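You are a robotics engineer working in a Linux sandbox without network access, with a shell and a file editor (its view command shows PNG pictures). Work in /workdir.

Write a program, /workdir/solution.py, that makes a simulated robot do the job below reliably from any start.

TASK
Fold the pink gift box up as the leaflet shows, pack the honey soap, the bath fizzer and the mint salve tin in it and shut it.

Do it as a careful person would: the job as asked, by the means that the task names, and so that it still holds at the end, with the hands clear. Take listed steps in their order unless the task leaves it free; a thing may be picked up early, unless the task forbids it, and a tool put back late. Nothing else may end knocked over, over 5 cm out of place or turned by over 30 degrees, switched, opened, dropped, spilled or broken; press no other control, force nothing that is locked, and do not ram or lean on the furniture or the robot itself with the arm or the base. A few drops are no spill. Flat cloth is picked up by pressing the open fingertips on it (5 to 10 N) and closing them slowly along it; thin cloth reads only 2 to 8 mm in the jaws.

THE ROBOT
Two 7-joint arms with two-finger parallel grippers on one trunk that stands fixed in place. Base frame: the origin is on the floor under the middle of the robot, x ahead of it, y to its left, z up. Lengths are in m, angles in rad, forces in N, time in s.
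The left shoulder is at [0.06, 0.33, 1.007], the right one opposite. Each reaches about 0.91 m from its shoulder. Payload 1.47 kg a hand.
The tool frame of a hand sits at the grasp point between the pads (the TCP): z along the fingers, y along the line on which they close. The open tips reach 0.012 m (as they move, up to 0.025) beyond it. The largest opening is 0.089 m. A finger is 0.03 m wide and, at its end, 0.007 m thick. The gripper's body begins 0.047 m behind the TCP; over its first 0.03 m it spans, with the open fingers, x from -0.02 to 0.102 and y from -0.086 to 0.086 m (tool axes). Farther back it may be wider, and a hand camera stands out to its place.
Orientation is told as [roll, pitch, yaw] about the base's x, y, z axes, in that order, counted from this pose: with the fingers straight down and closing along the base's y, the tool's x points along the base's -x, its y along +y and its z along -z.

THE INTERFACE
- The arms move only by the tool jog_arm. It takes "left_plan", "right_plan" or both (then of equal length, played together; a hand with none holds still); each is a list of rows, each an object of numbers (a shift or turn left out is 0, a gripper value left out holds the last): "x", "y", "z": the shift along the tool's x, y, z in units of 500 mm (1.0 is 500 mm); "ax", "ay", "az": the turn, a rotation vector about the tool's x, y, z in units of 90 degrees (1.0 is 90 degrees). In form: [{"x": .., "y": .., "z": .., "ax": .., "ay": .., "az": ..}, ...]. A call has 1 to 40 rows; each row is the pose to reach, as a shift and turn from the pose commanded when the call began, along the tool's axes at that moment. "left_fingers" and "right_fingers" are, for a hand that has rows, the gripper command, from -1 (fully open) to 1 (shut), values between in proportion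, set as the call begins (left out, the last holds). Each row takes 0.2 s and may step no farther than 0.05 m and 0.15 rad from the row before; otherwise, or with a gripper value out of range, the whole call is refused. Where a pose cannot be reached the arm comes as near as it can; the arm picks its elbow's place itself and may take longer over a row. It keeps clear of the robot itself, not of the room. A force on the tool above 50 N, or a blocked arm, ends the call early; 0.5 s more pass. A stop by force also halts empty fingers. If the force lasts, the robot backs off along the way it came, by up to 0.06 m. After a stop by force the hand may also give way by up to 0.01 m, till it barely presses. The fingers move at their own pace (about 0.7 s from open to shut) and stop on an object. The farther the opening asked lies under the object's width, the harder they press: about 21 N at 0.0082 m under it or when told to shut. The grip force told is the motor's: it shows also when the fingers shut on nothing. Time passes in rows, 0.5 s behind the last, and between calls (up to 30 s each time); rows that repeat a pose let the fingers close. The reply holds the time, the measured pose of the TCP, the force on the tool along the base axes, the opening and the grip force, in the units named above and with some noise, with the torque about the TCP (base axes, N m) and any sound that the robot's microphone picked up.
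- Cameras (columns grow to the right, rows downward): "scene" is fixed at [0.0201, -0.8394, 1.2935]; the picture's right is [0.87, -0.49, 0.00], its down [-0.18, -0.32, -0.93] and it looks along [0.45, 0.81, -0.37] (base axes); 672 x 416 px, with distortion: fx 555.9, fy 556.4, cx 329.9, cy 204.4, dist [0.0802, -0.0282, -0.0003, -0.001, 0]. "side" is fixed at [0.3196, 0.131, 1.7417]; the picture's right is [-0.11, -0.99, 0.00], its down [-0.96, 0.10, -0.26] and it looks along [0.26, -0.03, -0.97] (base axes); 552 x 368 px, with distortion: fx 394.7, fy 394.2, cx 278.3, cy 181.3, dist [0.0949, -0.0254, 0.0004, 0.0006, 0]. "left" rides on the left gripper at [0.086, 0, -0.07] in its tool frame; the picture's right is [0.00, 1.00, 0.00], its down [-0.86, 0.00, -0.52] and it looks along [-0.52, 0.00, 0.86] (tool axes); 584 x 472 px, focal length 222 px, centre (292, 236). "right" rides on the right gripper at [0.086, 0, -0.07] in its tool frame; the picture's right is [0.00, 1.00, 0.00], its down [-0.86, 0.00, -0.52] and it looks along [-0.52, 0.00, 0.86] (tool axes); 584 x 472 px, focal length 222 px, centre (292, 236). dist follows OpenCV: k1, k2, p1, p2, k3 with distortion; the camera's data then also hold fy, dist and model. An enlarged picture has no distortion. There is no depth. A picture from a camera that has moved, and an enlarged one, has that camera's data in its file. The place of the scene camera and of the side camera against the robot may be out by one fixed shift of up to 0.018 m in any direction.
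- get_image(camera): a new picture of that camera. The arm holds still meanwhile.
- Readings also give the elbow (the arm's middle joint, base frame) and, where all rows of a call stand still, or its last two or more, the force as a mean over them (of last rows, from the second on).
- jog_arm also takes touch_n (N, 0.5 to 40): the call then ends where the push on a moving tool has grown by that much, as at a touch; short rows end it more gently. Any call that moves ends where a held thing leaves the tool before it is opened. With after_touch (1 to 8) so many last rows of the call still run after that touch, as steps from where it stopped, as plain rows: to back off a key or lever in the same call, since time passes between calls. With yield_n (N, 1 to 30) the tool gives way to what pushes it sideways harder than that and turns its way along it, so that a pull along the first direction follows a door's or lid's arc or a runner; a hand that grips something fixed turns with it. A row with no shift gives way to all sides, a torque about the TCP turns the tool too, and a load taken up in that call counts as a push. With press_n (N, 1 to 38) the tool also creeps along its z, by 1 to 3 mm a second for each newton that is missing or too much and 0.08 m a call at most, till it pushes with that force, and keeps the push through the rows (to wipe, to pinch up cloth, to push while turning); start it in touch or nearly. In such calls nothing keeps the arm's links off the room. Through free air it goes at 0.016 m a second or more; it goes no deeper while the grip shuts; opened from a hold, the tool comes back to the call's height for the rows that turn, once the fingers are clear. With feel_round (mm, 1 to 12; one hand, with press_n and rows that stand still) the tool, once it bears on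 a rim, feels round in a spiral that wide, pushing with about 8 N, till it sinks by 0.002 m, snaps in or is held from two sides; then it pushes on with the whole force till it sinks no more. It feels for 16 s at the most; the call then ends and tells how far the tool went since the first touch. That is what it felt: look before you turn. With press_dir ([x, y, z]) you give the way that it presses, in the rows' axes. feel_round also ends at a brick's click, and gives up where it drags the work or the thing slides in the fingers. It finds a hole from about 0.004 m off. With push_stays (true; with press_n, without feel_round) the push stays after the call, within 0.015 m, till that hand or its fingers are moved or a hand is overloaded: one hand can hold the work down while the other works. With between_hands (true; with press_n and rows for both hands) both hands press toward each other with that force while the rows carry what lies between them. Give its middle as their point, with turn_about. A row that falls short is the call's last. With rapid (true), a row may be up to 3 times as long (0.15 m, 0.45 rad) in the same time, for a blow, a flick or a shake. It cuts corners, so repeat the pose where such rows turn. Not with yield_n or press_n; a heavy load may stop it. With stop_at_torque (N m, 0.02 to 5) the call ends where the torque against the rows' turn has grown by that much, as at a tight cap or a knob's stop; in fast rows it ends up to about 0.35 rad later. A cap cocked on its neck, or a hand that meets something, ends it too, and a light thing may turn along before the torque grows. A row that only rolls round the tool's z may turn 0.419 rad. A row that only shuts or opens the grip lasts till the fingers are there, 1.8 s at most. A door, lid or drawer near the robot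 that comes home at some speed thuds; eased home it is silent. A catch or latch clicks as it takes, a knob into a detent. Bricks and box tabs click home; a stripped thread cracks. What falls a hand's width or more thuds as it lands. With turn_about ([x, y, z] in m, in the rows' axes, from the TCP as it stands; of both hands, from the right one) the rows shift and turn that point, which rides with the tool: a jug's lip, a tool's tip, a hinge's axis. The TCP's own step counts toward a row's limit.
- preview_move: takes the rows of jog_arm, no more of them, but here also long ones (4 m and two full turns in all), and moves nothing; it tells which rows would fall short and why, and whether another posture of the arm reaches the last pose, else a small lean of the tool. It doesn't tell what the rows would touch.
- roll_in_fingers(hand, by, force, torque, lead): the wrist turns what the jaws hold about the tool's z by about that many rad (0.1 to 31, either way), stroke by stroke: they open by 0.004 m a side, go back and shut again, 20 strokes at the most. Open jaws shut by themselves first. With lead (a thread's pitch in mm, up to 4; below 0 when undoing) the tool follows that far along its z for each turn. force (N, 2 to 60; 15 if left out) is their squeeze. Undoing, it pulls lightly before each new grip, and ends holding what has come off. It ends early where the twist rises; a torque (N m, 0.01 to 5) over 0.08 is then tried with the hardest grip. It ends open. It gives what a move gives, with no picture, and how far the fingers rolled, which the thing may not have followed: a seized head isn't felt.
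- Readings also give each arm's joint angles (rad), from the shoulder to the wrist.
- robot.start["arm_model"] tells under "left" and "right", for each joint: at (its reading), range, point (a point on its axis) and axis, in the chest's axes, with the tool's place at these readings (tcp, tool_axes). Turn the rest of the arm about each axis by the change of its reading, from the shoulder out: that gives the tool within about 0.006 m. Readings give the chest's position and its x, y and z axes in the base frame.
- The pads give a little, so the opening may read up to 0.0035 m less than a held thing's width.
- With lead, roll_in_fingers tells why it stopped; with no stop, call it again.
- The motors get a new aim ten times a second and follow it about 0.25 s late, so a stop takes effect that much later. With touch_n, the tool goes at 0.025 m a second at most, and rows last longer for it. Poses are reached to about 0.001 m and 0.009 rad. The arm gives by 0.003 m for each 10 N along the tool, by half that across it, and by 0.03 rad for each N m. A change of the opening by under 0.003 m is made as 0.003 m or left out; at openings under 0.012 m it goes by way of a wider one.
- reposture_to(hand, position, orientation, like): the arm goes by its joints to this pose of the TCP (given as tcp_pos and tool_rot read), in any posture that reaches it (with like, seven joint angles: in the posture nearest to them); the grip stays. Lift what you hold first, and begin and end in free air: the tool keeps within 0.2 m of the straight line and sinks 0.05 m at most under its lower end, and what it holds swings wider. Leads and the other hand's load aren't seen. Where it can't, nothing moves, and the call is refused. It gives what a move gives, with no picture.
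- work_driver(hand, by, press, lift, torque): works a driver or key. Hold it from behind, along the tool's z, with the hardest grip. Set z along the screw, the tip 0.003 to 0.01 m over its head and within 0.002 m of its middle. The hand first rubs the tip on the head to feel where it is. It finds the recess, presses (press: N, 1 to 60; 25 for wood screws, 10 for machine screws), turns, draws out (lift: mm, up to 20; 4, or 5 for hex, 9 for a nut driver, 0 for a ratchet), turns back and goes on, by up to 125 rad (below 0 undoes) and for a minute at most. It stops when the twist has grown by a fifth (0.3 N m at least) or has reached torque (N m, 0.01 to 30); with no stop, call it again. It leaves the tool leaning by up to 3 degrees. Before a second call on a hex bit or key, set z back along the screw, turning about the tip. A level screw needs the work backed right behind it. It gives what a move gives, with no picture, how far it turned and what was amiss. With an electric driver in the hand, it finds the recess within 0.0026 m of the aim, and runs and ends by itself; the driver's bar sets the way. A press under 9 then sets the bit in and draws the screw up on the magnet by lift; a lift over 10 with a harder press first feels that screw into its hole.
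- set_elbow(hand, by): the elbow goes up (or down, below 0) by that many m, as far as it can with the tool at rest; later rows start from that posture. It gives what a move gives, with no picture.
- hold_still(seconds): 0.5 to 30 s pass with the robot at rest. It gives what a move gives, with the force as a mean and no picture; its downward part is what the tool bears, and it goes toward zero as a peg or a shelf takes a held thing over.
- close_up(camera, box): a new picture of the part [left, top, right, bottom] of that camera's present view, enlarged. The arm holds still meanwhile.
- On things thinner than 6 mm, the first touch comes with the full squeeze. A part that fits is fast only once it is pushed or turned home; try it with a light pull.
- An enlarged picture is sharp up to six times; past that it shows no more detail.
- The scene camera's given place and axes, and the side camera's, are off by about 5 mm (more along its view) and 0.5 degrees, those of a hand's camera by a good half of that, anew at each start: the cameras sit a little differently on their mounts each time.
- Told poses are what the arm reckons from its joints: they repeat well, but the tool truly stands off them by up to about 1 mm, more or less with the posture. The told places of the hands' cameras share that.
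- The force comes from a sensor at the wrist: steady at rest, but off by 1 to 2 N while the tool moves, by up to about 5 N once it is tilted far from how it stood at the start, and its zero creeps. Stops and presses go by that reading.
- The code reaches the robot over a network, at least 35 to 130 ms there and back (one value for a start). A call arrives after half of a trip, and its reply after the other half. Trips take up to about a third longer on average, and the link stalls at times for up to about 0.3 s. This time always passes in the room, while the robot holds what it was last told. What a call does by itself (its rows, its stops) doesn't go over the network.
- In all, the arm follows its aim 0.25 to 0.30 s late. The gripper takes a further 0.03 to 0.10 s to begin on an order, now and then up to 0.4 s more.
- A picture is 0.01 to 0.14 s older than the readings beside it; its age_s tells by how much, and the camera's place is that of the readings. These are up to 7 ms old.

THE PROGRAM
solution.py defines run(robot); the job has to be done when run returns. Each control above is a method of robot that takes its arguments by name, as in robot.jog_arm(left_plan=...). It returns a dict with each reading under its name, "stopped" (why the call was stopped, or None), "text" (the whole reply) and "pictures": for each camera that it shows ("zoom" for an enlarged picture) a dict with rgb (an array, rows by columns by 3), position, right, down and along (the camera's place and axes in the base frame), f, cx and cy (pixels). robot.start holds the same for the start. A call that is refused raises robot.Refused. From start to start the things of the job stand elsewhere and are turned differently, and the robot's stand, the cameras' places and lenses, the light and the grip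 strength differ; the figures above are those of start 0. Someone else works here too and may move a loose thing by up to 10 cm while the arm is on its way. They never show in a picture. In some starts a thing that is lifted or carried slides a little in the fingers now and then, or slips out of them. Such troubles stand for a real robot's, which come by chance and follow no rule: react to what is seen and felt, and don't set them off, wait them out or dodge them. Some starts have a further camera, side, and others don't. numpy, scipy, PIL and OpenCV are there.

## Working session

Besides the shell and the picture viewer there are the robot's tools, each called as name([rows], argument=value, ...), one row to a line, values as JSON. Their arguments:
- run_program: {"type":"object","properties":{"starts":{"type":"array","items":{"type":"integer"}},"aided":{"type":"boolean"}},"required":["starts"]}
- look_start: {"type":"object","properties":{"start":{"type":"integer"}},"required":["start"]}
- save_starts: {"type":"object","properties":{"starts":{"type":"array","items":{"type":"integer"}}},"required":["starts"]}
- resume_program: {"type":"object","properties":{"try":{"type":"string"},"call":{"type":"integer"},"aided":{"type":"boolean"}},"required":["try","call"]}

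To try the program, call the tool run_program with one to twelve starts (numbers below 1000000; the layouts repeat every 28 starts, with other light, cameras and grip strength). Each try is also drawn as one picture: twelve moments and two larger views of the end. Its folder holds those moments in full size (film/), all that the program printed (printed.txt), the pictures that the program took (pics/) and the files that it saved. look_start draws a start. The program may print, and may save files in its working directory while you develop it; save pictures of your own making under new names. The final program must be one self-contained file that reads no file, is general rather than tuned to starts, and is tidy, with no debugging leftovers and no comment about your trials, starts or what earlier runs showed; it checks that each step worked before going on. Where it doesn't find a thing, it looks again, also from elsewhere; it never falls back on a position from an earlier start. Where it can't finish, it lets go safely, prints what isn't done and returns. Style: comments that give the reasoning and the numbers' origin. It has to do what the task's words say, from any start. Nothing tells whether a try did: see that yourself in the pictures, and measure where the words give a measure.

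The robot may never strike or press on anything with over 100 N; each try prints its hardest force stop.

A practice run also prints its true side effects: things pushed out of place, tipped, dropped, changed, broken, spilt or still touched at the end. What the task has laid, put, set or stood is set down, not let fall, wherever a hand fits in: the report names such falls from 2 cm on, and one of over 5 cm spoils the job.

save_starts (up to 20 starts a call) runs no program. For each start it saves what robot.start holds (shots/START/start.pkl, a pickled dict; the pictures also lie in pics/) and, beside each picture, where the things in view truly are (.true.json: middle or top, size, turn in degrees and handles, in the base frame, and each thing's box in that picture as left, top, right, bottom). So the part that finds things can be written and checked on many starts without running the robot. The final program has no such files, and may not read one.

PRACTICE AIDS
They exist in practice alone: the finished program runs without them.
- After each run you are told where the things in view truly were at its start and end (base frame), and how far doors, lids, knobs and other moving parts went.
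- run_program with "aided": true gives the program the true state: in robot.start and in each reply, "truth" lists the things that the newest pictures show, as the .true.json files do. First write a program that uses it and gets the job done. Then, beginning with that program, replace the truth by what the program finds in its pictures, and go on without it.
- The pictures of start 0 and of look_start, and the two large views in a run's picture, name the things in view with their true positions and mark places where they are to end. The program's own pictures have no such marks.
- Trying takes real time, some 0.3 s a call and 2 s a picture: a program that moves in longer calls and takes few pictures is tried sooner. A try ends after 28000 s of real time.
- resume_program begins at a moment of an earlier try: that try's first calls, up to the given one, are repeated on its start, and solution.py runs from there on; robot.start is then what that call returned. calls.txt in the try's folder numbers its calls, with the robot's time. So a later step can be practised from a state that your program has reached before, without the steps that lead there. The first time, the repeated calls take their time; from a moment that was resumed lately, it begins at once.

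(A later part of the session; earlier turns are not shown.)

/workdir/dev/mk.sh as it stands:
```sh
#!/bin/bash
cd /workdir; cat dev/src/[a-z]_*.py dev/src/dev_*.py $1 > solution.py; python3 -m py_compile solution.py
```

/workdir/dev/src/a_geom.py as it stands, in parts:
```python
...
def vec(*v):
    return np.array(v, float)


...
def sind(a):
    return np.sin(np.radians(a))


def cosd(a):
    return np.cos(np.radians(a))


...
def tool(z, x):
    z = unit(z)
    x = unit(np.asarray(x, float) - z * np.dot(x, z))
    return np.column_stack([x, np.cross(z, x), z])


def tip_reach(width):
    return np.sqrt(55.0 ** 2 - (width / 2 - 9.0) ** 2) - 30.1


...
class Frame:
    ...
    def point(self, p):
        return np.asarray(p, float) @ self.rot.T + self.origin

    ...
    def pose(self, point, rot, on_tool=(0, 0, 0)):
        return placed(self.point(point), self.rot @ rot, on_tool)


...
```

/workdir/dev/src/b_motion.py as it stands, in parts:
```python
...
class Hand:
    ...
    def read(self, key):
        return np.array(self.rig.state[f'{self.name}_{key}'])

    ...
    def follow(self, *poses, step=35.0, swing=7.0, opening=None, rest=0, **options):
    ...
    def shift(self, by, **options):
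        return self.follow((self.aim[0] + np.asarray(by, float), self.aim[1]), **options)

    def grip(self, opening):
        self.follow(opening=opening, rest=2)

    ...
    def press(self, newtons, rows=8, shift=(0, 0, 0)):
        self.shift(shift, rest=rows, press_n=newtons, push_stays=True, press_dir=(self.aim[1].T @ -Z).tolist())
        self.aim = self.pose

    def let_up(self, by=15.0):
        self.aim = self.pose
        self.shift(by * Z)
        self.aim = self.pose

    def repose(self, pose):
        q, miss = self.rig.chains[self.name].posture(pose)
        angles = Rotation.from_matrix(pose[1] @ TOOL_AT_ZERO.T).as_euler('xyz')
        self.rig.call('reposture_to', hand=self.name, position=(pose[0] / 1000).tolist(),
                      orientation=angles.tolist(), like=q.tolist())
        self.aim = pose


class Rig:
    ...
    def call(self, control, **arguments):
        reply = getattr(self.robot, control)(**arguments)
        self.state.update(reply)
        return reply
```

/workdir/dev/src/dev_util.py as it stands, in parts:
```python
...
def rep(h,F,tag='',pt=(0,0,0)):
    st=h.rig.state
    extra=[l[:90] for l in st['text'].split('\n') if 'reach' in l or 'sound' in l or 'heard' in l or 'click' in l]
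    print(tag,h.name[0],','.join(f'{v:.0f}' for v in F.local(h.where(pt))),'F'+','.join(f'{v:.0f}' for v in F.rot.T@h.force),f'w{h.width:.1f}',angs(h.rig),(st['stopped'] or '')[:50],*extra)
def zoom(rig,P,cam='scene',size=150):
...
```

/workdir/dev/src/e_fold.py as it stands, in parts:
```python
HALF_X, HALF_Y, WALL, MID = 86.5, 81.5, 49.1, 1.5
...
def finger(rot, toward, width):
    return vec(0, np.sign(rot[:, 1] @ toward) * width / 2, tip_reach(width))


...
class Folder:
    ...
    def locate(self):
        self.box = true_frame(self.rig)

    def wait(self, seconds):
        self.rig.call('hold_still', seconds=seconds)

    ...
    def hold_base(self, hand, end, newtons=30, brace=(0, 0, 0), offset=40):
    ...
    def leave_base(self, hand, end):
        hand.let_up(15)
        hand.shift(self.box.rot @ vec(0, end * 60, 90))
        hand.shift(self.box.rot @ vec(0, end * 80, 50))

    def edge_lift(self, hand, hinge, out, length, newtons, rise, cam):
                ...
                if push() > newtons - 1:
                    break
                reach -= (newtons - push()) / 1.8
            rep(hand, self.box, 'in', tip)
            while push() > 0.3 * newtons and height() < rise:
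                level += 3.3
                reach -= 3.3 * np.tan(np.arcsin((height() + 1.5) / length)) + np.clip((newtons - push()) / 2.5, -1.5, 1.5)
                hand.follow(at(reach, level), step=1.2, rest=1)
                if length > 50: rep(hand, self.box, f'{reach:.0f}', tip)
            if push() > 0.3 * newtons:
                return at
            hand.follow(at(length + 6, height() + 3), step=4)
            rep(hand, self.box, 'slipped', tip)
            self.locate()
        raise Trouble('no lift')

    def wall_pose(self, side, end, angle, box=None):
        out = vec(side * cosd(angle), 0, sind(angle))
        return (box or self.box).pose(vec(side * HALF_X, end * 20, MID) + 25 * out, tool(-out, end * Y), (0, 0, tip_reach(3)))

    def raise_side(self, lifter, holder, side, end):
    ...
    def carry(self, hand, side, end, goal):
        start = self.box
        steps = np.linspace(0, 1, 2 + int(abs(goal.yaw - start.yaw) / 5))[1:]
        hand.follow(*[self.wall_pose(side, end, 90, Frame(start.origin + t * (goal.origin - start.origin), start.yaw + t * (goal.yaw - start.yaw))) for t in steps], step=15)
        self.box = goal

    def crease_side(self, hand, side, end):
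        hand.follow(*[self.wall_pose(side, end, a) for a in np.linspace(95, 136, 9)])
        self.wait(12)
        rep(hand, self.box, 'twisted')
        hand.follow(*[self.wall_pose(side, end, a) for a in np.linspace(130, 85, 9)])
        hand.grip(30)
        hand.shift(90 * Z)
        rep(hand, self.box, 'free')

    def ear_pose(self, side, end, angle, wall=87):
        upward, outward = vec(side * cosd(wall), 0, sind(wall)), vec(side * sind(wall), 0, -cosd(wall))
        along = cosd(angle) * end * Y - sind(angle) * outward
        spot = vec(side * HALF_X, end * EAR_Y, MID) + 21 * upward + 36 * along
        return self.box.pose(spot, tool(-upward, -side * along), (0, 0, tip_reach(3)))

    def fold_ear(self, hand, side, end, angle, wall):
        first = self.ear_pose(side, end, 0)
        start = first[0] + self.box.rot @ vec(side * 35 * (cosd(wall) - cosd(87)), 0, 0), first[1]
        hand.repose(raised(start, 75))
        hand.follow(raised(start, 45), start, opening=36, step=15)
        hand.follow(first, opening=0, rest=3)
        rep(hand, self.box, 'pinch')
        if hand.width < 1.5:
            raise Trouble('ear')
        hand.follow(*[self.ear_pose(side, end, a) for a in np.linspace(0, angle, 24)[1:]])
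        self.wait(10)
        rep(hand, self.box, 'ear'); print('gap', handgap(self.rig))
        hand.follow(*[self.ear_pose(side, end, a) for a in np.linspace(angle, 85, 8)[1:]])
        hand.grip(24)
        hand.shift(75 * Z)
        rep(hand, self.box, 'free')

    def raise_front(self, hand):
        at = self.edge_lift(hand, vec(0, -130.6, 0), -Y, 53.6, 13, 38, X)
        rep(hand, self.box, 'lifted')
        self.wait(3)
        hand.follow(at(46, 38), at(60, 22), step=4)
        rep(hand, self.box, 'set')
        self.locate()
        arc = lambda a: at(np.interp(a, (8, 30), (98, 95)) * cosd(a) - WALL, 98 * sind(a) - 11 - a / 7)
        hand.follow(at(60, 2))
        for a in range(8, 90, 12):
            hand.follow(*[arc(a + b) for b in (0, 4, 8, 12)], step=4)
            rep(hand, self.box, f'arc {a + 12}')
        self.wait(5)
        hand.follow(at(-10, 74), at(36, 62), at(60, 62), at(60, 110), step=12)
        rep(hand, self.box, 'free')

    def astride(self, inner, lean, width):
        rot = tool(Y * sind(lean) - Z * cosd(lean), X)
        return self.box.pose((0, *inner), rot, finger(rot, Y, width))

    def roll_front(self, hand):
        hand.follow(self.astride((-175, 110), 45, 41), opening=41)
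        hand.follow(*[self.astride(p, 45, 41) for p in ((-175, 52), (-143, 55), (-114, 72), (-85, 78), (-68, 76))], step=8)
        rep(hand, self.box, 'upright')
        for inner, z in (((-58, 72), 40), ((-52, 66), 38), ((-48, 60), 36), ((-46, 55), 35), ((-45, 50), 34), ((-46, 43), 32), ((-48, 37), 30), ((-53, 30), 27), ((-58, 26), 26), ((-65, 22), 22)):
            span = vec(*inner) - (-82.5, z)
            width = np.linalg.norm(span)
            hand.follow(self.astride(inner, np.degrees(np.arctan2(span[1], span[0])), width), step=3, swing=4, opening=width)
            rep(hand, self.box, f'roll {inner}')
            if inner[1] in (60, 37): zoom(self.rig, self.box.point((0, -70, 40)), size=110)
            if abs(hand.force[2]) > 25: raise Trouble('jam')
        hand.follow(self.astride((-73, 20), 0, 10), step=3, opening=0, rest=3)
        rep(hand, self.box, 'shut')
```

```bash
cd /workdir && cat > dev/e9.py <<'E'
def run(robot):
    rig=Rig(robot); L,R=rig.left,rig.right; J=Folder(rig)
    L.opening=0
    for a in (136,139,142,145):
        L.follow(J.wall_pose(-1,1,a),rest=1); rep(L,J.box,f'{a} M={L.read("moment")[1]:.2f}')
    J.wait(10); rep(L,J.box,f'held M={L.read("moment")[1]:.2f}')
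    L.follow(*[J.wall_pose(-1,1,a) for a in np.linspace(140,88,9)]); L.grip(30); L.shift(60*Z); rep(L,J.box,'free')
    L.grip(0)
    rot=tool(-Z,Y); tip=vec(0,0,tip_reach(0))
    at=lambda a: J.box.pose((-HALF_X+36*cosd(180-a)-1.5*sind(180-a)-6.3,20,MID+36*sind(180-a)+1.5*cosd(180-a)),rot,tip)
    L.follow(J.box.pose((-HALF_X-22,20,75),rot,tip),J.box.pose((-HALF_X-22,20,38),rot,tip))
    for a in (110,125,140,146,150,154):
        L.follow(at(a),step=3,rest=1); rep(L,J.box,f'push {a}',tip)
    J.wait(10); rep(L,J.box,'held',tip)
    L.follow(at(140),at(120),at(100),J.box.pose((-HALF_X-22,20,42),rot,tip),step=5); L.shift(60*Z); rep(L,J.box,'free')
E
dev/mk.sh dev/e9.py
```

```text
(no output)
```

resume_program(try="026_start8", call=36, aided=true)

```text
start 8: the program ran to its end; ended at 117 s after 19 calls; force stops 0; side effects: none; picture: runs/031_start8/film.png
truly, at the start (base frame, m): pink gift box middle [0.537, 0.123, 0.741], turned 12.0 degrees; honey soap middle [0.546, -0.166, 0.75], turned -160.0 degrees; pink gift box inside top [0.537, 0.124, 0.743], turned 12.0 degrees; bath fizzer middle [0.775, -0.144, 0.75], turned -23.0 degrees; mint salve tin middle [0.762, -0.037, 0.749], turned -95.0 degrees; pink gift box left side middle [0.428, 0.1, 0.741], turned to 0.0 degrees (shut 90.0, open 0.0); pink gift box left back ear middle [0.407, 0.203, 0.741], turned to 0.0 degrees (shut 90.0, open 0.0); pink gift box left front ear middle [0.45, -0.005, 0.741], turned to -0.0 degrees (shut 90.0, open 0.0); pink gift box back wall middle [0.515, 0.227, 0.741], turned to -0.0 degrees (shut 90.0, open 0.0); pink gift box left lid wing middle [0.395, 0.308, 0.741], turned to 0.0 degrees (shut 90.0, open 0.0); pink gift box inner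 wall middle [0.57, -0.036, 0.741], turned to 0.0 degrees (shut 90.0, open 0.0); pink gift box wall top middle [0.564, -0.009, 0.741], turned to -0.0 degrees (shut 90.0, open 0.0); pink gift box front wall middle [0.559, 0.019, 0.741], turned to -0.0 degrees (shut 90.0, open 0.0); pink gift box lid middle [0.495, 0.325, 0.741], turned to 0.0 degrees (shut 90.0, open 0.0); pink gift box right side middle [0.646, 0.145, 0.741], turned to 0.0 degrees (shut 90.0, open 0.0); pink gift box right back ear middle [0.624, 0.249, 0.741], turned to 0.0 degrees (shut 90.0, open 0.0)
truly, at the end (base frame, m): pink gift box middle [0.546, 0.152, 0.742], turned 4.0 degrees; honey soap middle [0.546, -0.166, 0.75], turned -160.0 degrees; pink gift box inside top [0.546, 0.154, 0.743], turned 4.0 degrees; bath fizzer middle [0.775, -0.144, 0.75], turned -23.0 degrees; mint salve tin middle [0.762, -0.037, 0.749], turned -95.0 degrees; pink gift box left side middle [0.458, 0.146, 0.766], turned to 85.5 degrees (shut 90.0, open 0.0); pink gift box left back ear middle [0.448, 0.251, 0.766], turned to -5.6 degrees (shut 90.0, open 0.0); pink gift box inner wall middle [0.558, -0.009, 0.742], turned to -0.0 degrees (shut 90.0, open 0.0); pink gift box wall top middle [0.556, 0.019, 0.742], turned to -0.0 degrees (shut 90.0, open 0.0); pink gift box left front ear middle [0.463, 0.038, 0.766], turned to -5.2 degrees (shut 90.0, open 0.0); pink gift box front wall middle [0.554, 0.046, 0.742], turned to 0.0 degrees (shut 90.0, open 0.0); pink gift box back wall middle [0.538, 0.258, 0.742], turned to -0.0 degrees (shut 90.0, open 0.0); pink gift box right front ear middle [0.665, 0.053, 0.742], turned to 0.0 degrees (shut 90.0, open 0.0); pink gift box left lid wing middle [0.43, 0.355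, 0.742], turned to 0.0 degrees (shut 90.0, open 0.0); pink gift box lid middle [0.531, 0.359, 0.741], turned to 0.0 degrees (shut 90.0, open 0.0); pink gift box right side middle [0.657, 0.161, 0.742], turned to 0.2 degrees (shut 90.0, open 0.0)
truly, parts that move: pink gift box left side turns from 90 (shut) to 0 (open) degrees: 0 at the start, 0 to 143.6 on the way, 85.5 at the end; pink gift box left back ear turns from 90 (shut) to 0 (open) degrees: 0 at the start, -16.9 to 0 on the way, -5.6 at the end; pink gift box left front ear turns from 90 (shut) to 0 (open) degrees: -0 at the start, -16.6 to -0 on the way, -5.2 at the end; pink gift box back wall turns from 90 (shut) to 0 (open) degrees: -0 at the start, -0.1 to -0 on the way, -0 at the end; pink gift box left lid wing turns from 90 (shut) to 0 (open) degrees: 0 at the start, 0 to 0 on the way, 0 at the end; pink gift box inner wall turns from 90 (shut) to 0 (open) degrees: 0 at the start, 0 to 0 on the way, -0 at the end; pink gift box wall top turns from 90 (shut) to 0 (open) degrees: -0 at the start, -0 to -0 on the way, -0 at the end; pink gift box front wall turns from 90 (shut) to 0 (open) degrees: -0 at the start, -0 to 0.1 on the way, 0 at the end
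136 M=-0.08 l -50,20,36 F0,1,4 w2.9 LS=135 LFE=-1 LBE=-1 box=[501, 150, 741],0,0 
139 M=-0.17 l -49,20,35 F1,1,4 w3.1 LS=138 LFE=-3 LBE=-3 
142 M=-0.25 l -48,20,33 F1,1,5 w3.1 LS=140 LFE=-7 LBE=-7 
145 M=-0.28 l -46,20,31 F1,1,7 w3.1 LS=143 LFE=-12 LBE=-12 
held M=-0.19 l -45,20,31 F2,1,5 w3.1 LS=144 LFE=-17 LBE=-17 
free l -89,20,110 F0,0,0 w29.9 LS=86 LFE=-5 LBE=-6 box=[500, 149, 742],0,0 
push 110 l -82,20,35 F0,0,-0 w0.0  box=[525, 151, 742],2,0 
push 125 l -74,20,31 F0,-0,-0 w0.0  box=[534, 151, 742],3,0 
push 140 l -66,21,25 F1,0,0 w0.0  box=[541, 152, 742],4,0 
push 146 l -64,20,23 F0,0,0 w0.0  box=[544, 152, 742],4,0 
push 150 l -63,20,20 F1,0,-0 w0.0  box=[545, 152, 742],4,0 
push 154 l -62,20,18 F0,0,-0 w0.0  box=[546, 152, 742],4,0 
held l -62,20,18 F-0,0,-0 w0.0  
free l -109,20,126 F0,0,0 w0.0
```

```bash
cd /workdir && python3 - <<'E'
s=open('dev/src/e_fold.py').read()
s=s.replace("vec(side * HALF_X, end * 20, MID) + 25 * out","vec(side * HALF_X, end * 20, MID) + 32 * out")
s=s.replace("np.linspace(95, 136, 9)])\n        self.wait(12)","np.linspace(95, 149, 12)])\n        rep(hand, self.box, 'twist')\n        self.wait(12)")
s=s.replace("np.linspace(130, 85, 9)","np.linspace(143, 88, 11)")
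s=s.replace("def ear_pose(self, side, end, angle, wall=87)","def ear_pose(self, side, end, angle, wall=88)")
s=s.replace('''        first = self.ear_pose(side, end, 0)
        start = first[0] + self.box.rot @ vec(side * 35 * (cosd(wall) - cosd(87)), 0, 0), first[1]
''','''        first = start = self.ear_pose(side, end, -8)
''')
s=s.replace("def fold_ear(self, hand, side, end, angle, wall)","def fold_ear(self, hand, side, end, angle)")
s=s.replace("np.linspace(angle, 85, 8)","np.linspace(angle, 75, 8)")
s=s.replace("                if length > 50: rep(hand, self.box, f'{reach:.0f}', tip)\n","")
s=s.replace("            rep(hand, self.box, f'arc {a + 12}')\n","        rep(hand, self.box, 'arc')\n")
s=s.replace("- (-82.5, z)","- (-83.5, z)")
open('dev/src/e_fold.py','w').write(s)
E
cat > dev/e8.py <<'E'
def run(robot):
    rig=Rig(robot); L,R=rig.left,rig.right; J=Folder(rig)
    R.repose((vec(450,-250,1000),tool(-Z,X)))
    J.raise_side(L,R,-1,1)
    J.carry(L,-1,1,Frame((500,150,740),0))
    J.crease_side(L,-1,1)
    J.raise_side(L,R,1,1)
    J.crease_side(L,1,1)
    J.locate(); J.hold_base(L,1,34,offset=48)
    for s in (1,-1): J.fold_ear(R,s,-1,120)
    zoom(rig,J.box.point((0,-70,40)),size=130)
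    R.repose(J.box.pose((0,-160,140),tool(-Z,X)))
    J.raise_front(R)
    try: J.roll_front(R)
    except Trouble as e: print(e)
    R.grip(40); rep(R,J.box,'open'); R.shift(80*Z); rep(R,J.box,'up'); zoom(rig,J.box.point((0,-70,40)),size=110)
E
dev/mk.sh dev/e8.py
```

```text
(no output)
```

run_program(starts=[8], aided=true)

```text
start 8: the program ran to its end; ended at 305 s after 140 calls; force stops 0; side effects: gift box is still touched; picture: runs/032_start8/film.png
truly, at the start (base frame, m): pink gift box middle [0.537, 0.123, 0.741], turned 12.0 degrees; honey soap middle [0.546, -0.166, 0.75], turned -160.0 degrees; pink gift box inside top [0.537, 0.124, 0.743], turned 12.0 degrees; bath fizzer middle [0.775, -0.144, 0.75], turned -23.0 degrees; mint salve tin middle [0.762, -0.037, 0.749], turned -95.0 degrees; pink gift box left side middle [0.428, 0.1, 0.741], turned to 0.0 degrees (shut 90.0, open 0.0); pink gift box left back ear middle [0.407, 0.203, 0.741], turned to 0.0 degrees (shut 90.0, open 0.0); pink gift box left front ear middle [0.45, -0.005, 0.741], turned to -0.0 degrees (shut 90.0, open 0.0); pink gift box back wall middle [0.515, 0.227, 0.741], turned to -0.0 degrees (shut 90.0, open 0.0); pink gift box left lid wing middle [0.395, 0.308, 0.741], turned to 0.0 degrees (shut 90.0, open 0.0); pink gift box inner wall middle [0.57, -0.036, 0.741], turned to 0.0 degrees (shut 90.0, open 0.0); pink gift box wall top middle [0.564, -0.009, 0.741], turned to -0.0 degrees (shut 90.0, open 0.0); pink gift box front wall middle [0.559, 0.019, 0.741], turned to -0.0 degrees (shut 90.0, open 0.0); pink gift box lid middle [0.495, 0.325, 0.741], turned to 0.0 degrees (shut 90.0, open 0.0); pink gift box right side middle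 [0.646, 0.145, 0.741], turned to 0.0 degrees (shut 90.0, open 0.0); pink gift box right back ear middle [0.624, 0.249, 0.741], turned to 0.0 degrees (shut 90.0, open 0.0)
truly, at the end (base frame, m): pink gift box middle [0.504, 0.155, 0.741], turned -1.0 degrees; honey soap middle [0.546, -0.166, 0.75], turned -160.0 degrees; pink gift box inside top [0.504, 0.157, 0.743], turned -1.0 degrees; bath fizzer middle [0.775, -0.144, 0.75], turned -23.0 degrees; mint salve tin middle [0.762, -0.037, 0.749], turned -95.0 degrees; pink gift box back wall middle [0.505, 0.261, 0.741], turned to 0.0 degrees (shut 90.0, open 0.0); pink gift box inner wall middle [0.503, 0.052, 0.808], turned to 40.9 degrees (shut 90.0, open 0.0); pink gift box wall top middle [0.503, 0.042, 0.783], turned to 24.8 degrees (shut 90.0, open 0.0); pink gift box left side middle [0.414, 0.156, 0.766], turned to 82.3 degrees (shut 90.0, open 0.0); pink gift box left back ear middle [0.41, 0.261, 0.765], turned to -10.1 degrees (shut 90.0, open 0.0); pink gift box right side middle [0.594, 0.154, 0.766], turned to 82.3 degrees (shut 90.0, open 0.0); pink gift box right back ear middle [0.6, 0.259, 0.765], turned to -11.4 degrees (shut 90.0, open 0.0); pink gift box front wall middle [0.503, 0.058, 0.761], turned to 51.3 degrees (shut 90.0, open 0.0); pink gift box left front ear middle [0.442, 0.073, 0.77], turned to 81.2 degrees (shut 90.0, open 0.0); pink gift box right front ear middle [0.564, 0.072, 0.77], turned to 81.2 degrees (shut 90.0, open 0.0); pink gift box lid middle [0.506, 0.362, 0.742], turned to -0.0 degrees (shut 90.0, open 0.0)
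truly, parts that move: pink gift box left side turns from 90 (shut) to 0 (open) degrees: 0 at the start, 0 to 146.1 on the way, 82.3 at the end; pink gift box left back ear turns from 90 (shut) to 0 (open) degrees: 0 at the start, -23.4 to 0 on the way, -10.1 at the end; pink gift box left front ear turns from 90 (shut) to 0 (open) degrees: -0 at the start, -23.1 to 120.8 on the way, 81.2 at the end; pink gift box back wall turns from 90 (shut) to 0 (open) degrees: -0 at the start, -0.1 to -0 on the way, 0 at the end; pink gift box left lid wing turns from 90 (shut) to 0 (open) degrees: 0 at the start, 0 to 0 on the way, 0 at the end; pink gift box inner wall turns from 90 (shut) to 0 (open) degrees: 0 at the start, 0 to 84.6 on the way, 40.9 at the end; pink gift box wall top turns from 90 (shut) to 0 (open) degrees: -0 at the start, -0 to 46.9 on the way, 24.8 at the end; pink gift box front wall turns from 90 (shut) to 0 (open) degrees: -0 at the start, -0 to 92.8 on the way, 51.3 at the end
hold r -2,-45,20 F3,1,34 w90.5  box=[539, 124, 741],12,0 
in l -134,20,0 F-12,1,5 w42.4  
pinch l -87,20,57 F-2,1,-0 w3.1 LS=89 box=[540, 124, 741],11,0 
ALARM stopped in row 3 (right hand): the held thing left the tool; the commanded pose is now the measured one
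twist l -37,20,34 F-1,0,11 w4.7 LS=141 LFE=-6 LBE=-6 box=[505, 149, 741],0,0 
twisted l -36,21,32 F2,1,4 w3.1 LS=146 LFE=-23 LBE=-23 box=[504, 150, 741],0,0 
free l -88,20,148 F-0,0,0 w29.9 LS=87 LFE=-10 LBE=-10 box=[501, 148, 742],0,0 
hold r 2,-44,21 F-4,-2,34 w89.7  box=[503, 150, 741],0,0 
in l 133,21,3 F13,-0,-0 w42.1 RS=4 box=[502, 150, 741],0,0 
pinch l 87,21,58 F2,1,-0 w3.1 RS=89 box=[501, 151, 741],1,0 
twist l 40,20,36 F-1,1,11 w4.7 RS=141 RFE=-6 RBE=-6 box=[499, 150, 741],0,0 
twisted l 38,20,33 F-2,1,5 w3.1 RS=147 RFE=-25 RBE=-25 box=[500, 150, 741],0,0 
free l 90,21,148 F1,0,0 w29.9 RS=87 RFE=-11 RBE=-11 box=[500, 152, 742],0,0 
hold l 1,54,20 F-2,-1,34 w89.7  box=[501, 152, 741],0,0 
pinch r 94,-114,47 F-0,-0,-0 w2.9 RFE=-8 
ear r 57,-61,48 F1,-2,-1 w2.9 RFE=120 box=[502, 152, 741],0,0 
gap 61
free r 53,-88,123 F-0,-1,-0 w23.9 RFE=70 
pinch r -92,-114,46 F1,-0,-0 w3.1 LFE=-8 
ear r -56,-59,48 F3,1,-3 w2.9 LFE=121 box=[502, 152, 741],-1,0 
gap 38
free r -53,-88,123 F-0,-0,0 w23.9 LFE=71 
in r 2,-182,1 F-2,-13,4 w42.4  box=[502, 153, 741],0,0 
lifted r 3,-143,65 F-2,-11,7 w42.1 WT=23 IW=28 box=[503, 155, 741],0,0 
set r 0,-173,47 F0,-1,-0 w40.0 WT=8 IW=11 
arc r 0,-61,101 F-0,-2,2 w40.3 RS=77 LS=77 RFE=81 LFE=81 FW=60 WT=47 IW=30 
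free r 1,-173,135 F0,-0,-0 w40.0 RFE=70 LFE=71 FW=27 WT=22 IW=13 
upright r 1,-99,79 F-0,-3,1 w40.0 RS=75 LS=76 RFE=87 LFE=87 FW=83 WT=34 IW=18 box=[503, 155, 741],-1,0 
roll (-58, 72) r 1,-89,72 F-1,-4,1 w40.0 RFE=96 LFE=96 FW=89 WT=35 IW=20 
roll (-52, 66) r 0,-83,71 F0,-2,3 w43.7 RS=78 LS=78 RFE=102 LFE=102 FW=93 WT=39 IW=23 
roll (-48, 60) r 0,-79,72 F-2,-5,6 w43.7 RS=79 RFE=104 LFE=104 WT=40 IW=30 
roll (-46, 55) r 1,-74,73 F-2,-3,10 w44.5 LS=79 IW=35 
roll (-45, 50) r 1,-71,73 F-4,-3,12 w43.7 WT=38 IW=44 
roll (-46, 43) r 0,-69,72 F-6,-5,17 w41.6 RS=80 RFE=102 LFE=102 WT=30 IW=61 
roll (-48, 37) r 1,-67,72 F-8,-6,22 w40.8 LS=80 RFE=101 LFE=101 WT=26 IW=69 box=[504, 155, 741],-1,0 
roll (-53, 30) r 1,-66,71 F-9,-6,26 w39.3 RS=81 RFE=99 LFE=99 FW=92 WT=16 IW=85 
jam
open r 0,-69,75 F-1,-1,1 w39.5 RS=82 LS=82 RFE=93 LFE=93 FW=90 WT=33 IW=64 
up r -0,-71,133 F-0,-1,-0 w39.5 RFE=81 LFE=81 FW=51 WT=25 IW=41
```

```bash
cd /workdir && python3 - <<'E'
s=open('dev/src/e_fold.py').read()
s=s.replace("np.linspace(angle, 75, 8)","np.linspace(angle, 88, 9)")
s=s.replace("np.linspace(0, angle, 24)[1:]","np.linspace(0, angle, 24)")
open('dev/src/e_fold.py','w').write(s)
E
cat > dev/e9.py <<'E'
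def run(robot):
    rig=Rig(robot); L,R=rig.left,rig.right; J=Folder(rig)
    J.hold_base(L,1,20,offset=100)
    for s in (1,-1): J.fold_ear(R,s,-1,146)
    R.repose(J.box.pose((0,-160,140),tool(-Z,X)))
    L.let_up(15); J.locate(); J.hold_base(L,1,34,offset=40)
    J.raise_front(R)
    try: J.roll_front(R)
    except Trouble as e: print(e)
    R.grip(40); rep(R,J.box,'open'); R.shift(80*Z); rep(R,J.box,'up'); zoom(rig,J.box.point((0,-70,40)),size=110)
E
dev/mk.sh dev/e9.py; grep -v jog_arm runs/032_start8/calls.txt | tr '\n' ';'
```

```text
1 3.8 s reposture_to;2 9.6 s reposture_to;3 11.9 s reposture_to;26 49.3 s hold_still;37 83.4 s hold_still;41 90.3 s reposture_to;42 92.4 s reposture_to;61 125.1 s hold_still;70 156.6 s hold_still;74 163.8 s reposture_to;78 173.5 s reposture_to;82 192.9 s hold_still;86 200.8 s reposture_to;90 220.2 s hold_still;94 224.6 s close_up;95 226.1 s reposture_to;114 256.3 s hold_still;124 280.3 s hold_still;131 295.1 s close_up;136 299.7 s close_up;140 304.5 s close_up;
```

resume_program(try="032_start8", call=73, aided=true)

```text
start 8: the program ran to its end; ended at 322 s after 76 calls; force stops 0; side effects: gift box is still touched; picture: runs/033_start8/film.png
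truly, at the start (base frame, m): pink gift box middle [0.537, 0.123, 0.741], turned 12.0 degrees; honey soap middle [0.546, -0.166, 0.75], turned -160.0 degrees; pink gift box inside top [0.537, 0.124, 0.743], turned 12.0 degrees; bath fizzer middle [0.775, -0.144, 0.75], turned -23.0 degrees; mint salve tin middle [0.762, -0.037, 0.749], turned -95.0 degrees; pink gift box left side middle [0.428, 0.1, 0.741], turned to 0.0 degrees (shut 90.0, open 0.0); pink gift box left back ear middle [0.407, 0.203, 0.741], turned to 0.0 degrees (shut 90.0, open 0.0); pink gift box left front ear middle [0.45, -0.005, 0.741], turned to -0.0 degrees (shut 90.0, open 0.0); pink gift box back wall middle [0.515, 0.227, 0.741], turned to -0.0 degrees (shut 90.0, open 0.0); pink gift box left lid wing middle [0.395, 0.308, 0.741], turned to 0.0 degrees (shut 90.0, open 0.0); pink gift box inner wall middle [0.57, -0.036, 0.741], turned to 0.0 degrees (shut 90.0, open 0.0); pink gift box wall top middle [0.564, -0.009, 0.741], turned to -0.0 degrees (shut 90.0, open 0.0); pink gift box front wall middle [0.559, 0.019, 0.741], turned to -0.0 degrees (shut 90.0, open 0.0); pink gift box lid middle [0.495, 0.325, 0.741], turned to 0.0 degrees (shut 90.0, open 0.0); pink gift box right side middle [0.646, 0.145, 0.741], turned to 0.0 degrees (shut 90.0, open 0.0); pink gift box right back ear middle [0.624, 0.249, 0.741], turned to 0.0 degrees (shut 90.0, open 0.0)
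truly, at the end (base frame, m): pink gift box middle [0.501, 0.155, 0.741], turned 0.0 degrees; honey soap middle [0.546, -0.166, 0.75], turned -160.0 degrees; pink gift box inside top [0.501, 0.157, 0.743], turned 0.0 degrees; bath fizzer middle [0.775, -0.144, 0.75], turned -23.0 degrees; mint salve tin middle [0.762, -0.037, 0.749], turned -95.0 degrees; pink gift box back wall middle [0.502, 0.261, 0.741], turned to 0.0 degrees (shut 90.0, open 0.0); pink gift box inner wall middle [0.501, 0.063, 0.803], turned to 31.0 degrees (shut 90.0, open 0.0); pink gift box wall top middle [0.501, 0.044, 0.784], turned to 55.4 degrees (shut 90.0, open 0.0); pink gift box left side middle [0.414, 0.156, 0.766], turned to 87.2 degrees (shut 90.0, open 0.0); pink gift box right side middle [0.589, 0.155, 0.766], turned to 87.6 degrees (shut 90.0, open 0.0); pink gift box front wall middle [0.501, 0.058, 0.761], turned to 52.0 degrees (shut 90.0, open 0.0); pink gift box left back ear middle [0.409, 0.261, 0.766], turned to -10.1 degrees (shut 90.0, open 0.0); pink gift box right back ear middle [0.595, 0.26, 0.766], turned to -11.4 degrees (shut 90.0, open 0.0); pink gift box right front ear middle [0.559, 0.075, 0.767], turned to 86.5 degrees (shut 90.0, open 0.0); pink gift box left front ear middle [0.443, 0.076, 0.767], turned to 87.0 degrees (shut 90.0, open 0.0); pink gift box lid middle [0.502, 0.362, 0.742], turned to -0.0 degrees (shut 90.0, open 0.0)
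truly, parts that move: pink gift box left side turns from 90 (shut) to 0 (open) degrees: 0 at the start, 0 to 146.1 on the way, 87.2 at the end; pink gift box left back ear turns from 90 (shut) to 0 (open) degrees: 0 at the start, -23.4 to 0 on the way, -10.1 at the end; pink gift box left front ear turns from 90 (shut) to 0 (open) degrees: -0 at the start, -23.1 to 146.2 on the way, 87 at the end; pink gift box back wall turns from 90 (shut) to 0 (open) degrees: -0 at the start, -0.1 to 0.1 on the way, 0 at the end; pink gift box left lid wing turns from 90 (shut) to 0 (open) degrees: 0 at the start, 0 to 0 on the way, 0 at the end; pink gift box inner wall turns from 90 (shut) to 0 (open) degrees: 0 at the start, -0.1 to 61.9 on the way, 31 at the end; pink gift box wall top turns from 90 (shut) to 0 (open) degrees: -0 at the start, -0.1 to 98.3 on the way, 55.4 at the end; pink gift box front wall turns from 90 (shut) to 0 (open) degrees: -0 at the start, -0 to 90.5 on the way, 52 at the end
hold l 0,106,20 F-2,-1,20 w89.2 RS=87 LS=87 RBE=-11 LBE=-10 box=[500, 152, 741],0,0 
pinch r 93,-114,47 F2,-0,-0 w2.9 RFE=-8 box=[500, 152, 742],0,0 
ear r 67,-49,48 F1,-0,-0 w2.9 RFE=145 
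gap 92
free r 52,-79,122 F0,-0,-0 w23.9 RFE=86 
pinch r -93,-113,47 F1,1,-0 w2.9 LS=88 LFE=-8 
ear r -68,-49,48 F-0,-3,-0 w3.1 LFE=146 
gap 48
free r -52,-79,124 F0,-0,0 w23.9 LFE=87 box=[500, 152, 741],0,0 
hold l -0,46,20 F0,-1,34 w89.7  
in r 1,-182,1 F-2,-14,4 w42.4  box=[500, 153, 741],0,0 
lifted r 2,-144,64 F-3,-12,7 w42.4 WT=27 IW=22 box=[501, 155, 741],0,0 
set r -0,-172,48 F0,-0,0 w40.0 WT=11 IW=8 box=[501, 156, 741],0,0 
arc r 0,-60,100 F-0,-3,2 w40.3 FW=59 WT=58 IW=21 box=[501, 155, 741],0,0 
free r 0,-173,136 F-0,-1,0 w40.0 FW=26 WT=27 IW=8 
upright r 0,-99,79 F0,-3,1 w40.0 RFE=89 LFE=89 FW=80 WT=44 IW=13 
roll (-58, 72) r 0,-89,72 F-1,-4,3 w40.3 RFE=90 LFE=90 FW=90 WT=40 
roll (-52, 66) r 0,-84,70 F-1,-4,2 w43.2 WT=50 IW=16 
roll (-48, 60) r 0,-79,69 F-1,-4,3 w43.7 LFE=91 WT=58 IW=18 
roll (-46, 55) r 0,-75,68 F-1,-3,3 w43.7 WT=65 
roll (-45, 50) r 0,-73,67 F-2,-5,5 w41.6 RS=88 WT=73 IW=19 
roll (-46, 43) r 1,-71,64 F-2,-4,5 w39.3 LS=89 WT=83 
roll (-48, 37) r 1,-70,61 F-1,-4,6 w36.4 WT=90 IW=20 
roll (-53, 30) r 1,-72,57 F-3,-9,10 w26.8 RS=90 LS=90 WT=98 IW=35 
roll (-58, 26) r 1,-70,55 F-1,-4,7 w27.3 LFE=90 IW=39 
roll (-65, 22) r 2,-74,53 F-2,-4,9 w20.0 IW=56 
shut r 1,-76,53 F-1,-2,12 w17.9 FW=89 WT=97 IW=62 
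open r 1,-74,53 F-2,1,2 w40.0 FW=87 WT=89 IW=47 
up r 0,-78,125 F-0,-1,-0 w39.5 RS=88 LS=87 RFE=86 LFE=87 FW=52 WT=55 IW=31
```

```bash
cd /workdir && python3 - <<'E'
s=open('dev/src/e_fold.py').read()
a=s.index('    def roll_front')
s=s[:a]+'''    def roll_front(self, hand):
        hand.follow(self.astride((-175, 110), 45, 50), opening=50)
        hand.follow(*[self.astride(p, 45, 50) for p in ((-175, 60), (-146, 62), (-114, 80), (-82, 85), (-62, 82))], step=8)
        rep(hand, self.box, 'upright')
        for inner, z in (((-48, 75), 40), ((-38, 63), 37), ((-35, 48), 34), ((-38, 32), 28), ((-46, 20), 20), ((-52, 15), 15), ((-58, 11), 11)):
            span = vec(*inner) - (-83, z)
            width, lean = np.linalg.norm(span), np.degrees(np.arctan2(span[1], span[0]))
            hand.follow(self.astride(inner, lean, width), step=3, swing=4, opening=width)
            rep(hand, self.box, f'roll {inner}', finger(hand.aim[1], self.box.rot @ Y, width))
        for y, w in ((-63, 20), (-68, 15), (-73, 0), (-77, 0), (-81, 0), (-85, 0)):
            hand.follow(self.astride((y, 10), 0, max(w, 10)), step=3, opening=w, rest=3)
            rep(hand, self.box, f'shut {y} g{hand.read("grasp_force")}', finger(hand.aim[1], self.box.rot @ Y, hand.width))
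            if hand.width < 10.5: break
'''
open('dev/src/e_fold.py','w').write(s)
E
cat > dev/e9.py <<'E'
def run(robot):
    rig=Rig(robot); L,R=rig.left,rig.right; J=Folder(rig)
    try: J.roll_front(R)
    except Trouble as e: print(e)
    R.grip(40); rep(R,J.box,'open'); R.shift(80*Z); rep(R,J.box,'up'); zoom(rig,J.box.point((0,-70,40)),size=110)
E
dev/mk.sh dev/e9.py; grep -v jog_arm runs/033_start8/calls.txt | tail -4| tr '\n' ';'
```

```text
136 309.4 s get_image;137 309.4 s close_up;142 313.5 s close_up;149 322.2 s close_up;
```

```bash
cd /workdir && grep hold_still runs/033_start8/calls.txt | tail -2| tr '\n' ';'
```

```text
119 270.1 s hold_still;129 294.1 s hold_still;
```

resume_program(try="033_start8", call=130, aided=true)

```text
start 8: the program ran to its end; ended at 332 s after 21 calls; force stops 0; side effects: gift box is still touched; picture: runs/034_start8/film.png
truly, at the start (base frame, m): pink gift box middle [0.537, 0.123, 0.741], turned 12.0 degrees; honey soap middle [0.546, -0.166, 0.75], turned -160.0 degrees; pink gift box inside top [0.537, 0.124, 0.743], turned 12.0 degrees; bath fizzer middle [0.775, -0.144, 0.75], turned -23.0 degrees; mint salve tin middle [0.762, -0.037, 0.749], turned -95.0 degrees; pink gift box left side middle [0.428, 0.1, 0.741], turned to 0.0 degrees (shut 90.0, open 0.0); pink gift box left back ear middle [0.407, 0.203, 0.741], turned to 0.0 degrees (shut 90.0, open 0.0); pink gift box left front ear middle [0.45, -0.005, 0.741], turned to -0.0 degrees (shut 90.0, open 0.0); pink gift box back wall middle [0.515, 0.227, 0.741], turned to -0.0 degrees (shut 90.0, open 0.0); pink gift box left lid wing middle [0.395, 0.308, 0.741], turned to 0.0 degrees (shut 90.0, open 0.0); pink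 gift box inner wall middle [0.57, -0.036, 0.741], turned to 0.0 degrees (shut 90.0, open 0.0); pink gift box wall top middle [0.564, -0.009, 0.741], turned to -0.0 degrees (shut 90.0, open 0.0); pink gift box front wall middle [0.559, 0.019, 0.741], turned to -0.0 degrees (shut 90.0, open 0.0); pink gift box lid middle [0.495, 0.325, 0.741], turned to 0.0 degrees (shut 90.0, open 0.0); pink gift box right side middle [0.646, 0.145, 0.741], turned to 0.0 degrees (shut 90.0, open 0.0); pink gift box right back ear middle [0.624, 0.249, 0.741], turned to 0.0 degrees (shut 90.0, open 0.0)
truly, at the end (base frame, m): pink gift box middle [0.501, 0.153, 0.741], turned -1.0 degrees; honey soap middle [0.546, -0.166, 0.75], turned -160.0 degrees; pink gift box inside top [0.501, 0.155, 0.743], turned -1.0 degrees; bath fizzer middle [0.775, -0.144, 0.75], turned -23.0 degrees; mint salve tin middle [0.762, -0.037, 0.749], turned -95.0 degrees; pink gift box wall top middle [0.5, 0.075, 0.791], turned to 77.9 degrees (shut 90.0, open 0.0); pink gift box back wall middle [0.502, 0.26, 0.742], turned to 0.0 degrees (shut 90.0, open 0.0); pink gift box inner wall middle [0.5, 0.079, 0.768], turned to 101.1 degrees (shut 90.0, open 0.0); pink gift box front wall middle [0.5, 0.072, 0.766], turned to 89.6 degrees (shut 90.0, open 0.0); pink gift box left side middle [0.414, 0.154, 0.766], turned to 89.6 degrees (shut 90.0, open 0.0); pink gift box right side middle [0.588, 0.152, 0.766], turned to 89.7 degrees (shut 90.0, open 0.0); pink gift box right front ear middle [0.558, 0.074, 0.766], turned to 89.6 degrees (shut 90.0, open 0.0); pink gift box left front ear middle [0.443, 0.076, 0.766], turned to 89.6 degrees (shut 90.0, open 0.0); pink gift box left back ear middle [0.411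, 0.26, 0.766], turned to -10.1 degrees (shut 90.0, open 0.0); pink gift box right back ear middle [0.594, 0.258, 0.766], turned to -11.4 degrees (shut 90.0, open 0.0); pink gift box lid middle [0.503, 0.361, 0.742], turned to -0.0 degrees (shut 90.0, open 0.0)
truly, parts that move: pink gift box left side turns from 90 (shut) to 0 (open) degrees: 0 at the start, 0 to 90.2 on the way, 89.6 at the end; pink gift box left back ear turns from 90 (shut) to 0 (open) degrees: 0 at the start, -10.2 to 0 on the way, -10.1 at the end; pink gift box left front ear turns from 90 (shut) to 0 (open) degrees: -0 at the start, -9.9 to 146.2 on the way, 89.6 at the end; pink gift box back wall turns from 90 (shut) to 0 (open) degrees: -0 at the start, -0 to 0.1 on the way, 0 at the end; pink gift box left lid wing turns from 90 (shut) to 0 (open) degrees: 0 at the start, 0 to 0 on the way, 0 at the end; pink gift box inner wall turns from 90 (shut) to 0 (open) degrees: 0 at the start, -0.1 to 109.4 on the way, 101.1 at the end; pink gift box wall top turns from 90 (shut) to 0 (open) degrees: -0 at the start, -0.1 to 97.8 on the way, 77.9 at the end; pink gift box front wall turns from 90 (shut) to 0 (open) degrees: -0 at the start, -0 to 90.6 on the way, 89.6 at the end
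upright r 0,-96,80 F0,-3,0 w49.9 RS=87 LS=87 RFE=88 LFE=88 RBE=-11 LBE=-10 FW=78 WT=45 IW=13 box=[501, 155, 741],0,0 
roll (-48, 75) r 0,-49,75 F0,-3,1 w50.4 LFE=89 FW=88 WT=47 IW=14 
roll (-38, 63) r -0,-38,63 F-0,-3,2 w53.3 RFE=92 LFE=92 FW=91 WT=59 IW=18 
roll (-35, 48) r 0,-35,48 F-1,-2,3 w50.4 RS=88 LS=88 WT=76 IW=20 
ALARM stopped in row 4 (right hand): the held thing left the tool; the commanded pose is now the measured one
roll (-38, 32) r 0,-37,33 F1,-1,3 w45.5 RS=90 LS=90 WT=95 
ALARM stopped in row 4 (right hand): the held thing left the tool; the commanded pose is now the measured one
roll (-46, 20) r -0,-46,21 F-1,1,2 w37.2 RFE=90 LFE=90 WT=98 IW=38 
ALARM stopped in row 2 (right hand): the held thing left the tool; the commanded pose is now the measured one
roll (-52, 15) r -0,-52,16 F-1,1,3 w31.7 WT=97 IW=50 
roll (-58, 11) r 1,-58,14 F-1,-1,5 w23.9 FW=90 IW=61 
shut -63 g10.5 r 1,-60,14 F-1,-0,6 w23.1 IW=63 
shut -68 g16.9 r 0,-62,14 F-1,3,5 w21.3 WT=89 IW=73 
shut -73 g22.2 r 1,-65,14 F1,4,4 w19.2 FW=89 WT=84 IW=82 
shut -77 g19.0 r 0,-66,14 F1,8,3 w17.9 WT=80 IW=88 
shut -81 g22.1 r -0,-75,15 F1,8,5 w9.6 FW=90 WT=71 IW=109 box=[501, 153, 741],-1,0 
open r -1,-80,40 F0,-0,-0 w40.3 WT=77 IW=102 
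up r -0,-87,115 F-0,-1,-0 w40.3
```

```bash
cd /workdir && cat > dev/e9.py <<'E'
def run(robot):
    rig=Rig(robot); L,R=rig.left,rig.right; J=Folder(rig)
    R.follow(J.astride((-78,70),0,0),opening=0); R.follow(J.astride((-78,56),0,0))
    for n in (5,10,18):
        R.press(n); rep(R,J.box,f'press {n}',(0,0,tip_reach(0)))
    print(rig.state['text'][:600])
    R.let_up(40); rep(R,J.box,'up')
    J.leave_base(L,1); rep(L,J.box,'L')
    zoom(rig,J.box.point((0,-70,30)),size=110)
    L.repose(J.box.pose((0,10,130),tool(-Z,Y))); rig.call('get_image',camera='left')
E
dev/mk.sh dev/e9.py; tail -1 runs/034_start8/calls.txt; grep -il "click" runs/034_start8/* 2>/dev/null; ls runs/034_start8
```

```text
151 331.6 s close_up
runs/034_start8/solution.py
calls.txt
film
film.png
pics
printed.txt
solution.py
```

resume_program(try="034_start8", call=149, aided=true)

```text
start 8: the program crashed; ended at 348 s after 13 calls; force stops 0; side effects: none; picture: runs/035_start8/film.png
truly, at the start (base frame, m): pink gift box middle [0.537, 0.123, 0.741], turned 12.0 degrees; honey soap middle [0.546, -0.166, 0.75], turned -160.0 degrees; pink gift box inside top [0.537, 0.124, 0.743], turned 12.0 degrees; bath fizzer middle [0.775, -0.144, 0.75], turned -23.0 degrees; mint salve tin middle [0.762, -0.037, 0.749], turned -95.0 degrees; pink gift box left side middle [0.428, 0.1, 0.741], turned to 0.0 degrees (shut 90.0, open 0.0); pink gift box left back ear middle [0.407, 0.203, 0.741], turned to 0.0 degrees (shut 90.0, open 0.0); pink gift box left front ear middle [0.45, -0.005, 0.741], turned to -0.0 degrees (shut 90.0, open 0.0); pink gift box back wall middle [0.515, 0.227, 0.741], turned to -0.0 degrees (shut 90.0, open 0.0); pink gift box left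 lid wing middle [0.395, 0.308, 0.741], turned to 0.0 degrees (shut 90.0, open 0.0); pink gift box inner wall middle [0.57, -0.036, 0.741], turned to 0.0 degrees (shut 90.0, open 0.0); pink gift box wall top middle [0.564, -0.009, 0.741], turned to -0.0 degrees (shut 90.0, open 0.0); pink gift box front wall middle [0.559, 0.019, 0.741], turned to -0.0 degrees (shut 90.0, open 0.0); pink gift box lid middle [0.495, 0.325, 0.741], turned to 0.0 degrees (shut 90.0, open 0.0); pink gift box right side middle [0.646, 0.145, 0.741], turned to 0.0 degrees (shut 90.0, open 0.0); pink gift box right back ear middle [0.624, 0.249, 0.741], turned to 0.0 degrees (shut 90.0, open 0.0)
truly, at the end (base frame, m): pink gift box middle [0.496, 0.153, 0.741], turned -1.0 degrees; honey soap middle [0.546, -0.166, 0.75], turned -160.0 degrees; pink gift box inside top [0.496, 0.155, 0.743], turned -1.0 degrees; bath fizzer middle [0.775, -0.144, 0.75], turned -23.0 degrees; mint salve tin middle [0.762, -0.037, 0.749], turned -95.0 degrees; pink gift box wall top middle [0.495, 0.075, 0.791], turned to 86.5 degrees (shut 90.0, open 0.0); pink gift box inner wall middle [0.495, 0.079, 0.767], turned to 92.7 degrees (shut 90.0, open 0.0); pink gift box front wall middle [0.495, 0.071, 0.766], turned to 89.4 degrees (shut 90.0, open 0.0); pink gift box right front ear middle [0.553, 0.074, 0.766], turned to 89.6 degrees (shut 90.0, open 0.0); pink gift box left front ear middle [0.438, 0.075, 0.766], turned to 89.6 degrees (shut 90.0, open 0.0); pink gift box right side middle [0.583, 0.152, 0.766], turned to 89.6 degrees (shut 90.0, open 0.0); pink gift box left side middle [0.409, 0.154, 0.766], turned to 89.6 degrees (shut 90.0, open 0.0); pink gift box lid middle [0.498, 0.36, 0.741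], turned to -0.0 degrees (shut 90.0, open 0.0); pink gift box back wall middle [0.497, 0.259, 0.741], turned to 0.0 degrees (shut 90.0, open 0.0); pink gift box right back ear middle [0.589, 0.257, 0.766], turned to -11.4 degrees (shut 90.0, open 0.0); pink gift box left back ear middle [0.406, 0.26, 0.766], turned to -10.1 degrees (shut 90.0, open 0.0)
truly, parts that move: pink gift box left side turns from 90 (shut) to 0 (open) degrees: 0 at the start, 0 to 90.2 on the way, 89.6 at the end; pink gift box left back ear turns from 90 (shut) to 0 (open) degrees: 0 at the start, -10.1 to 0 on the way, -10.1 at the end; pink gift box left front ear turns from 90 (shut) to 0 (open) degrees: -0 at the start, -0 to 92.7 on the way, 89.6 at the end; pink gift box back wall turns from 90 (shut) to 0 (open) degrees: -0 at the start, -0 to -0 on the way, 0 at the end; pink gift box left lid wing turns from 90 (shut) to 0 (open) degrees: 0 at the start, 0 to 0 on the way, 0 at the end; pink gift box inner wall turns from 90 (shut) to 0 (open) degrees: 0 at the start, 0 to 109.4 on the way, 92.7 at the end; pink gift box wall top turns from 90 (shut) to 0 (open) degrees: -0 at the start, -0 to 97.8 on the way, 86.5 at the end; pink gift box front wall turns from 90 (shut) to 0 (open) degrees: -0 at the start, -0 to 90.6 on the way, 89.4 at the end
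press 5 r 1,-77,53 F-1,-2,4 w0.0 RS=90 LS=90 RFE=90 LFE=90 RBE=-11 LBE=-10 FW=90 WT=81 IW=98 box=[501, 153, 741],-1,0  heard: click, click
press 10 r 1,-77,53 F-3,-3,10 w0.0  
press 18 r 1,-76,53 F-7,-6,18 w0.0 WT=86 IW=93 
time: 341.2
left_tcp_pos: [0.4989, 0.1989, 0.7594]
left_tool_rot: [0.019, -0.572, -1.581]
left_contact_force: [0.5, 0.7, 32.9]
left_mean force: [0.36, 0.7, 32.77]
left_still pressing with: 34
left_moment: [0.3, 0.41, -0.08]
left_width: 0.09
left_grasp_force: 3.7
left_joint angles: [0.063, 0.374, 0.047, 2.285, 1.002, 0.67, 0.808]
left_elbow: [0.2151, 0.3179, 1.2609]
right_tcp_pos: [0.501, 0.0763, 0.8167]
right_tool_rot: [-0.009, 0.002, 3.128]
right_contact_force: [-6.8, -6.0, 18.2]
right_mean force: [-6.25, -5.54, 17.22]
right_still pressing with: 18
right_moment: [-0.03, 0.11, 0.0]
right_width
up r 0,-78,105 F-0,-1,0 w0.0  
ALARM stopped in row 1 (left hand): the held thing left the tool; the commanded pose is now the measured one
L l -4,185,173 F1,-0,1 w88.4  box=[496, 153, 741],-1,0 
Traceback (most recent call last):
  File "solution.py", line 466, in run
    L.repose(J.box.pose((0,10,130),tool(-Z,Y))); rig.call('get_image',camera='left')
    ~~~~~~~~^^^^^^^^^^^^^^^^^^^^^^^^^^^^^^^^^^^
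  File "solution.py", line 223, in repose
    self.rig.call('reposture_to', hand=self.name, position=(pose[0] / 1000).tolist(),
    ~~~~~~~~~~~~~^^^^^^^^^^^^^^^^^^^^^^^^^^^^^^^^^^^^^^^^^^^^^^^^^^^^^^^^^^^^^^^^^^^^
  File "solution.py", line 238, in call
    reply = getattr(self.robot, control)(**arguments)
Refused: it found no way there; nothing moved
```

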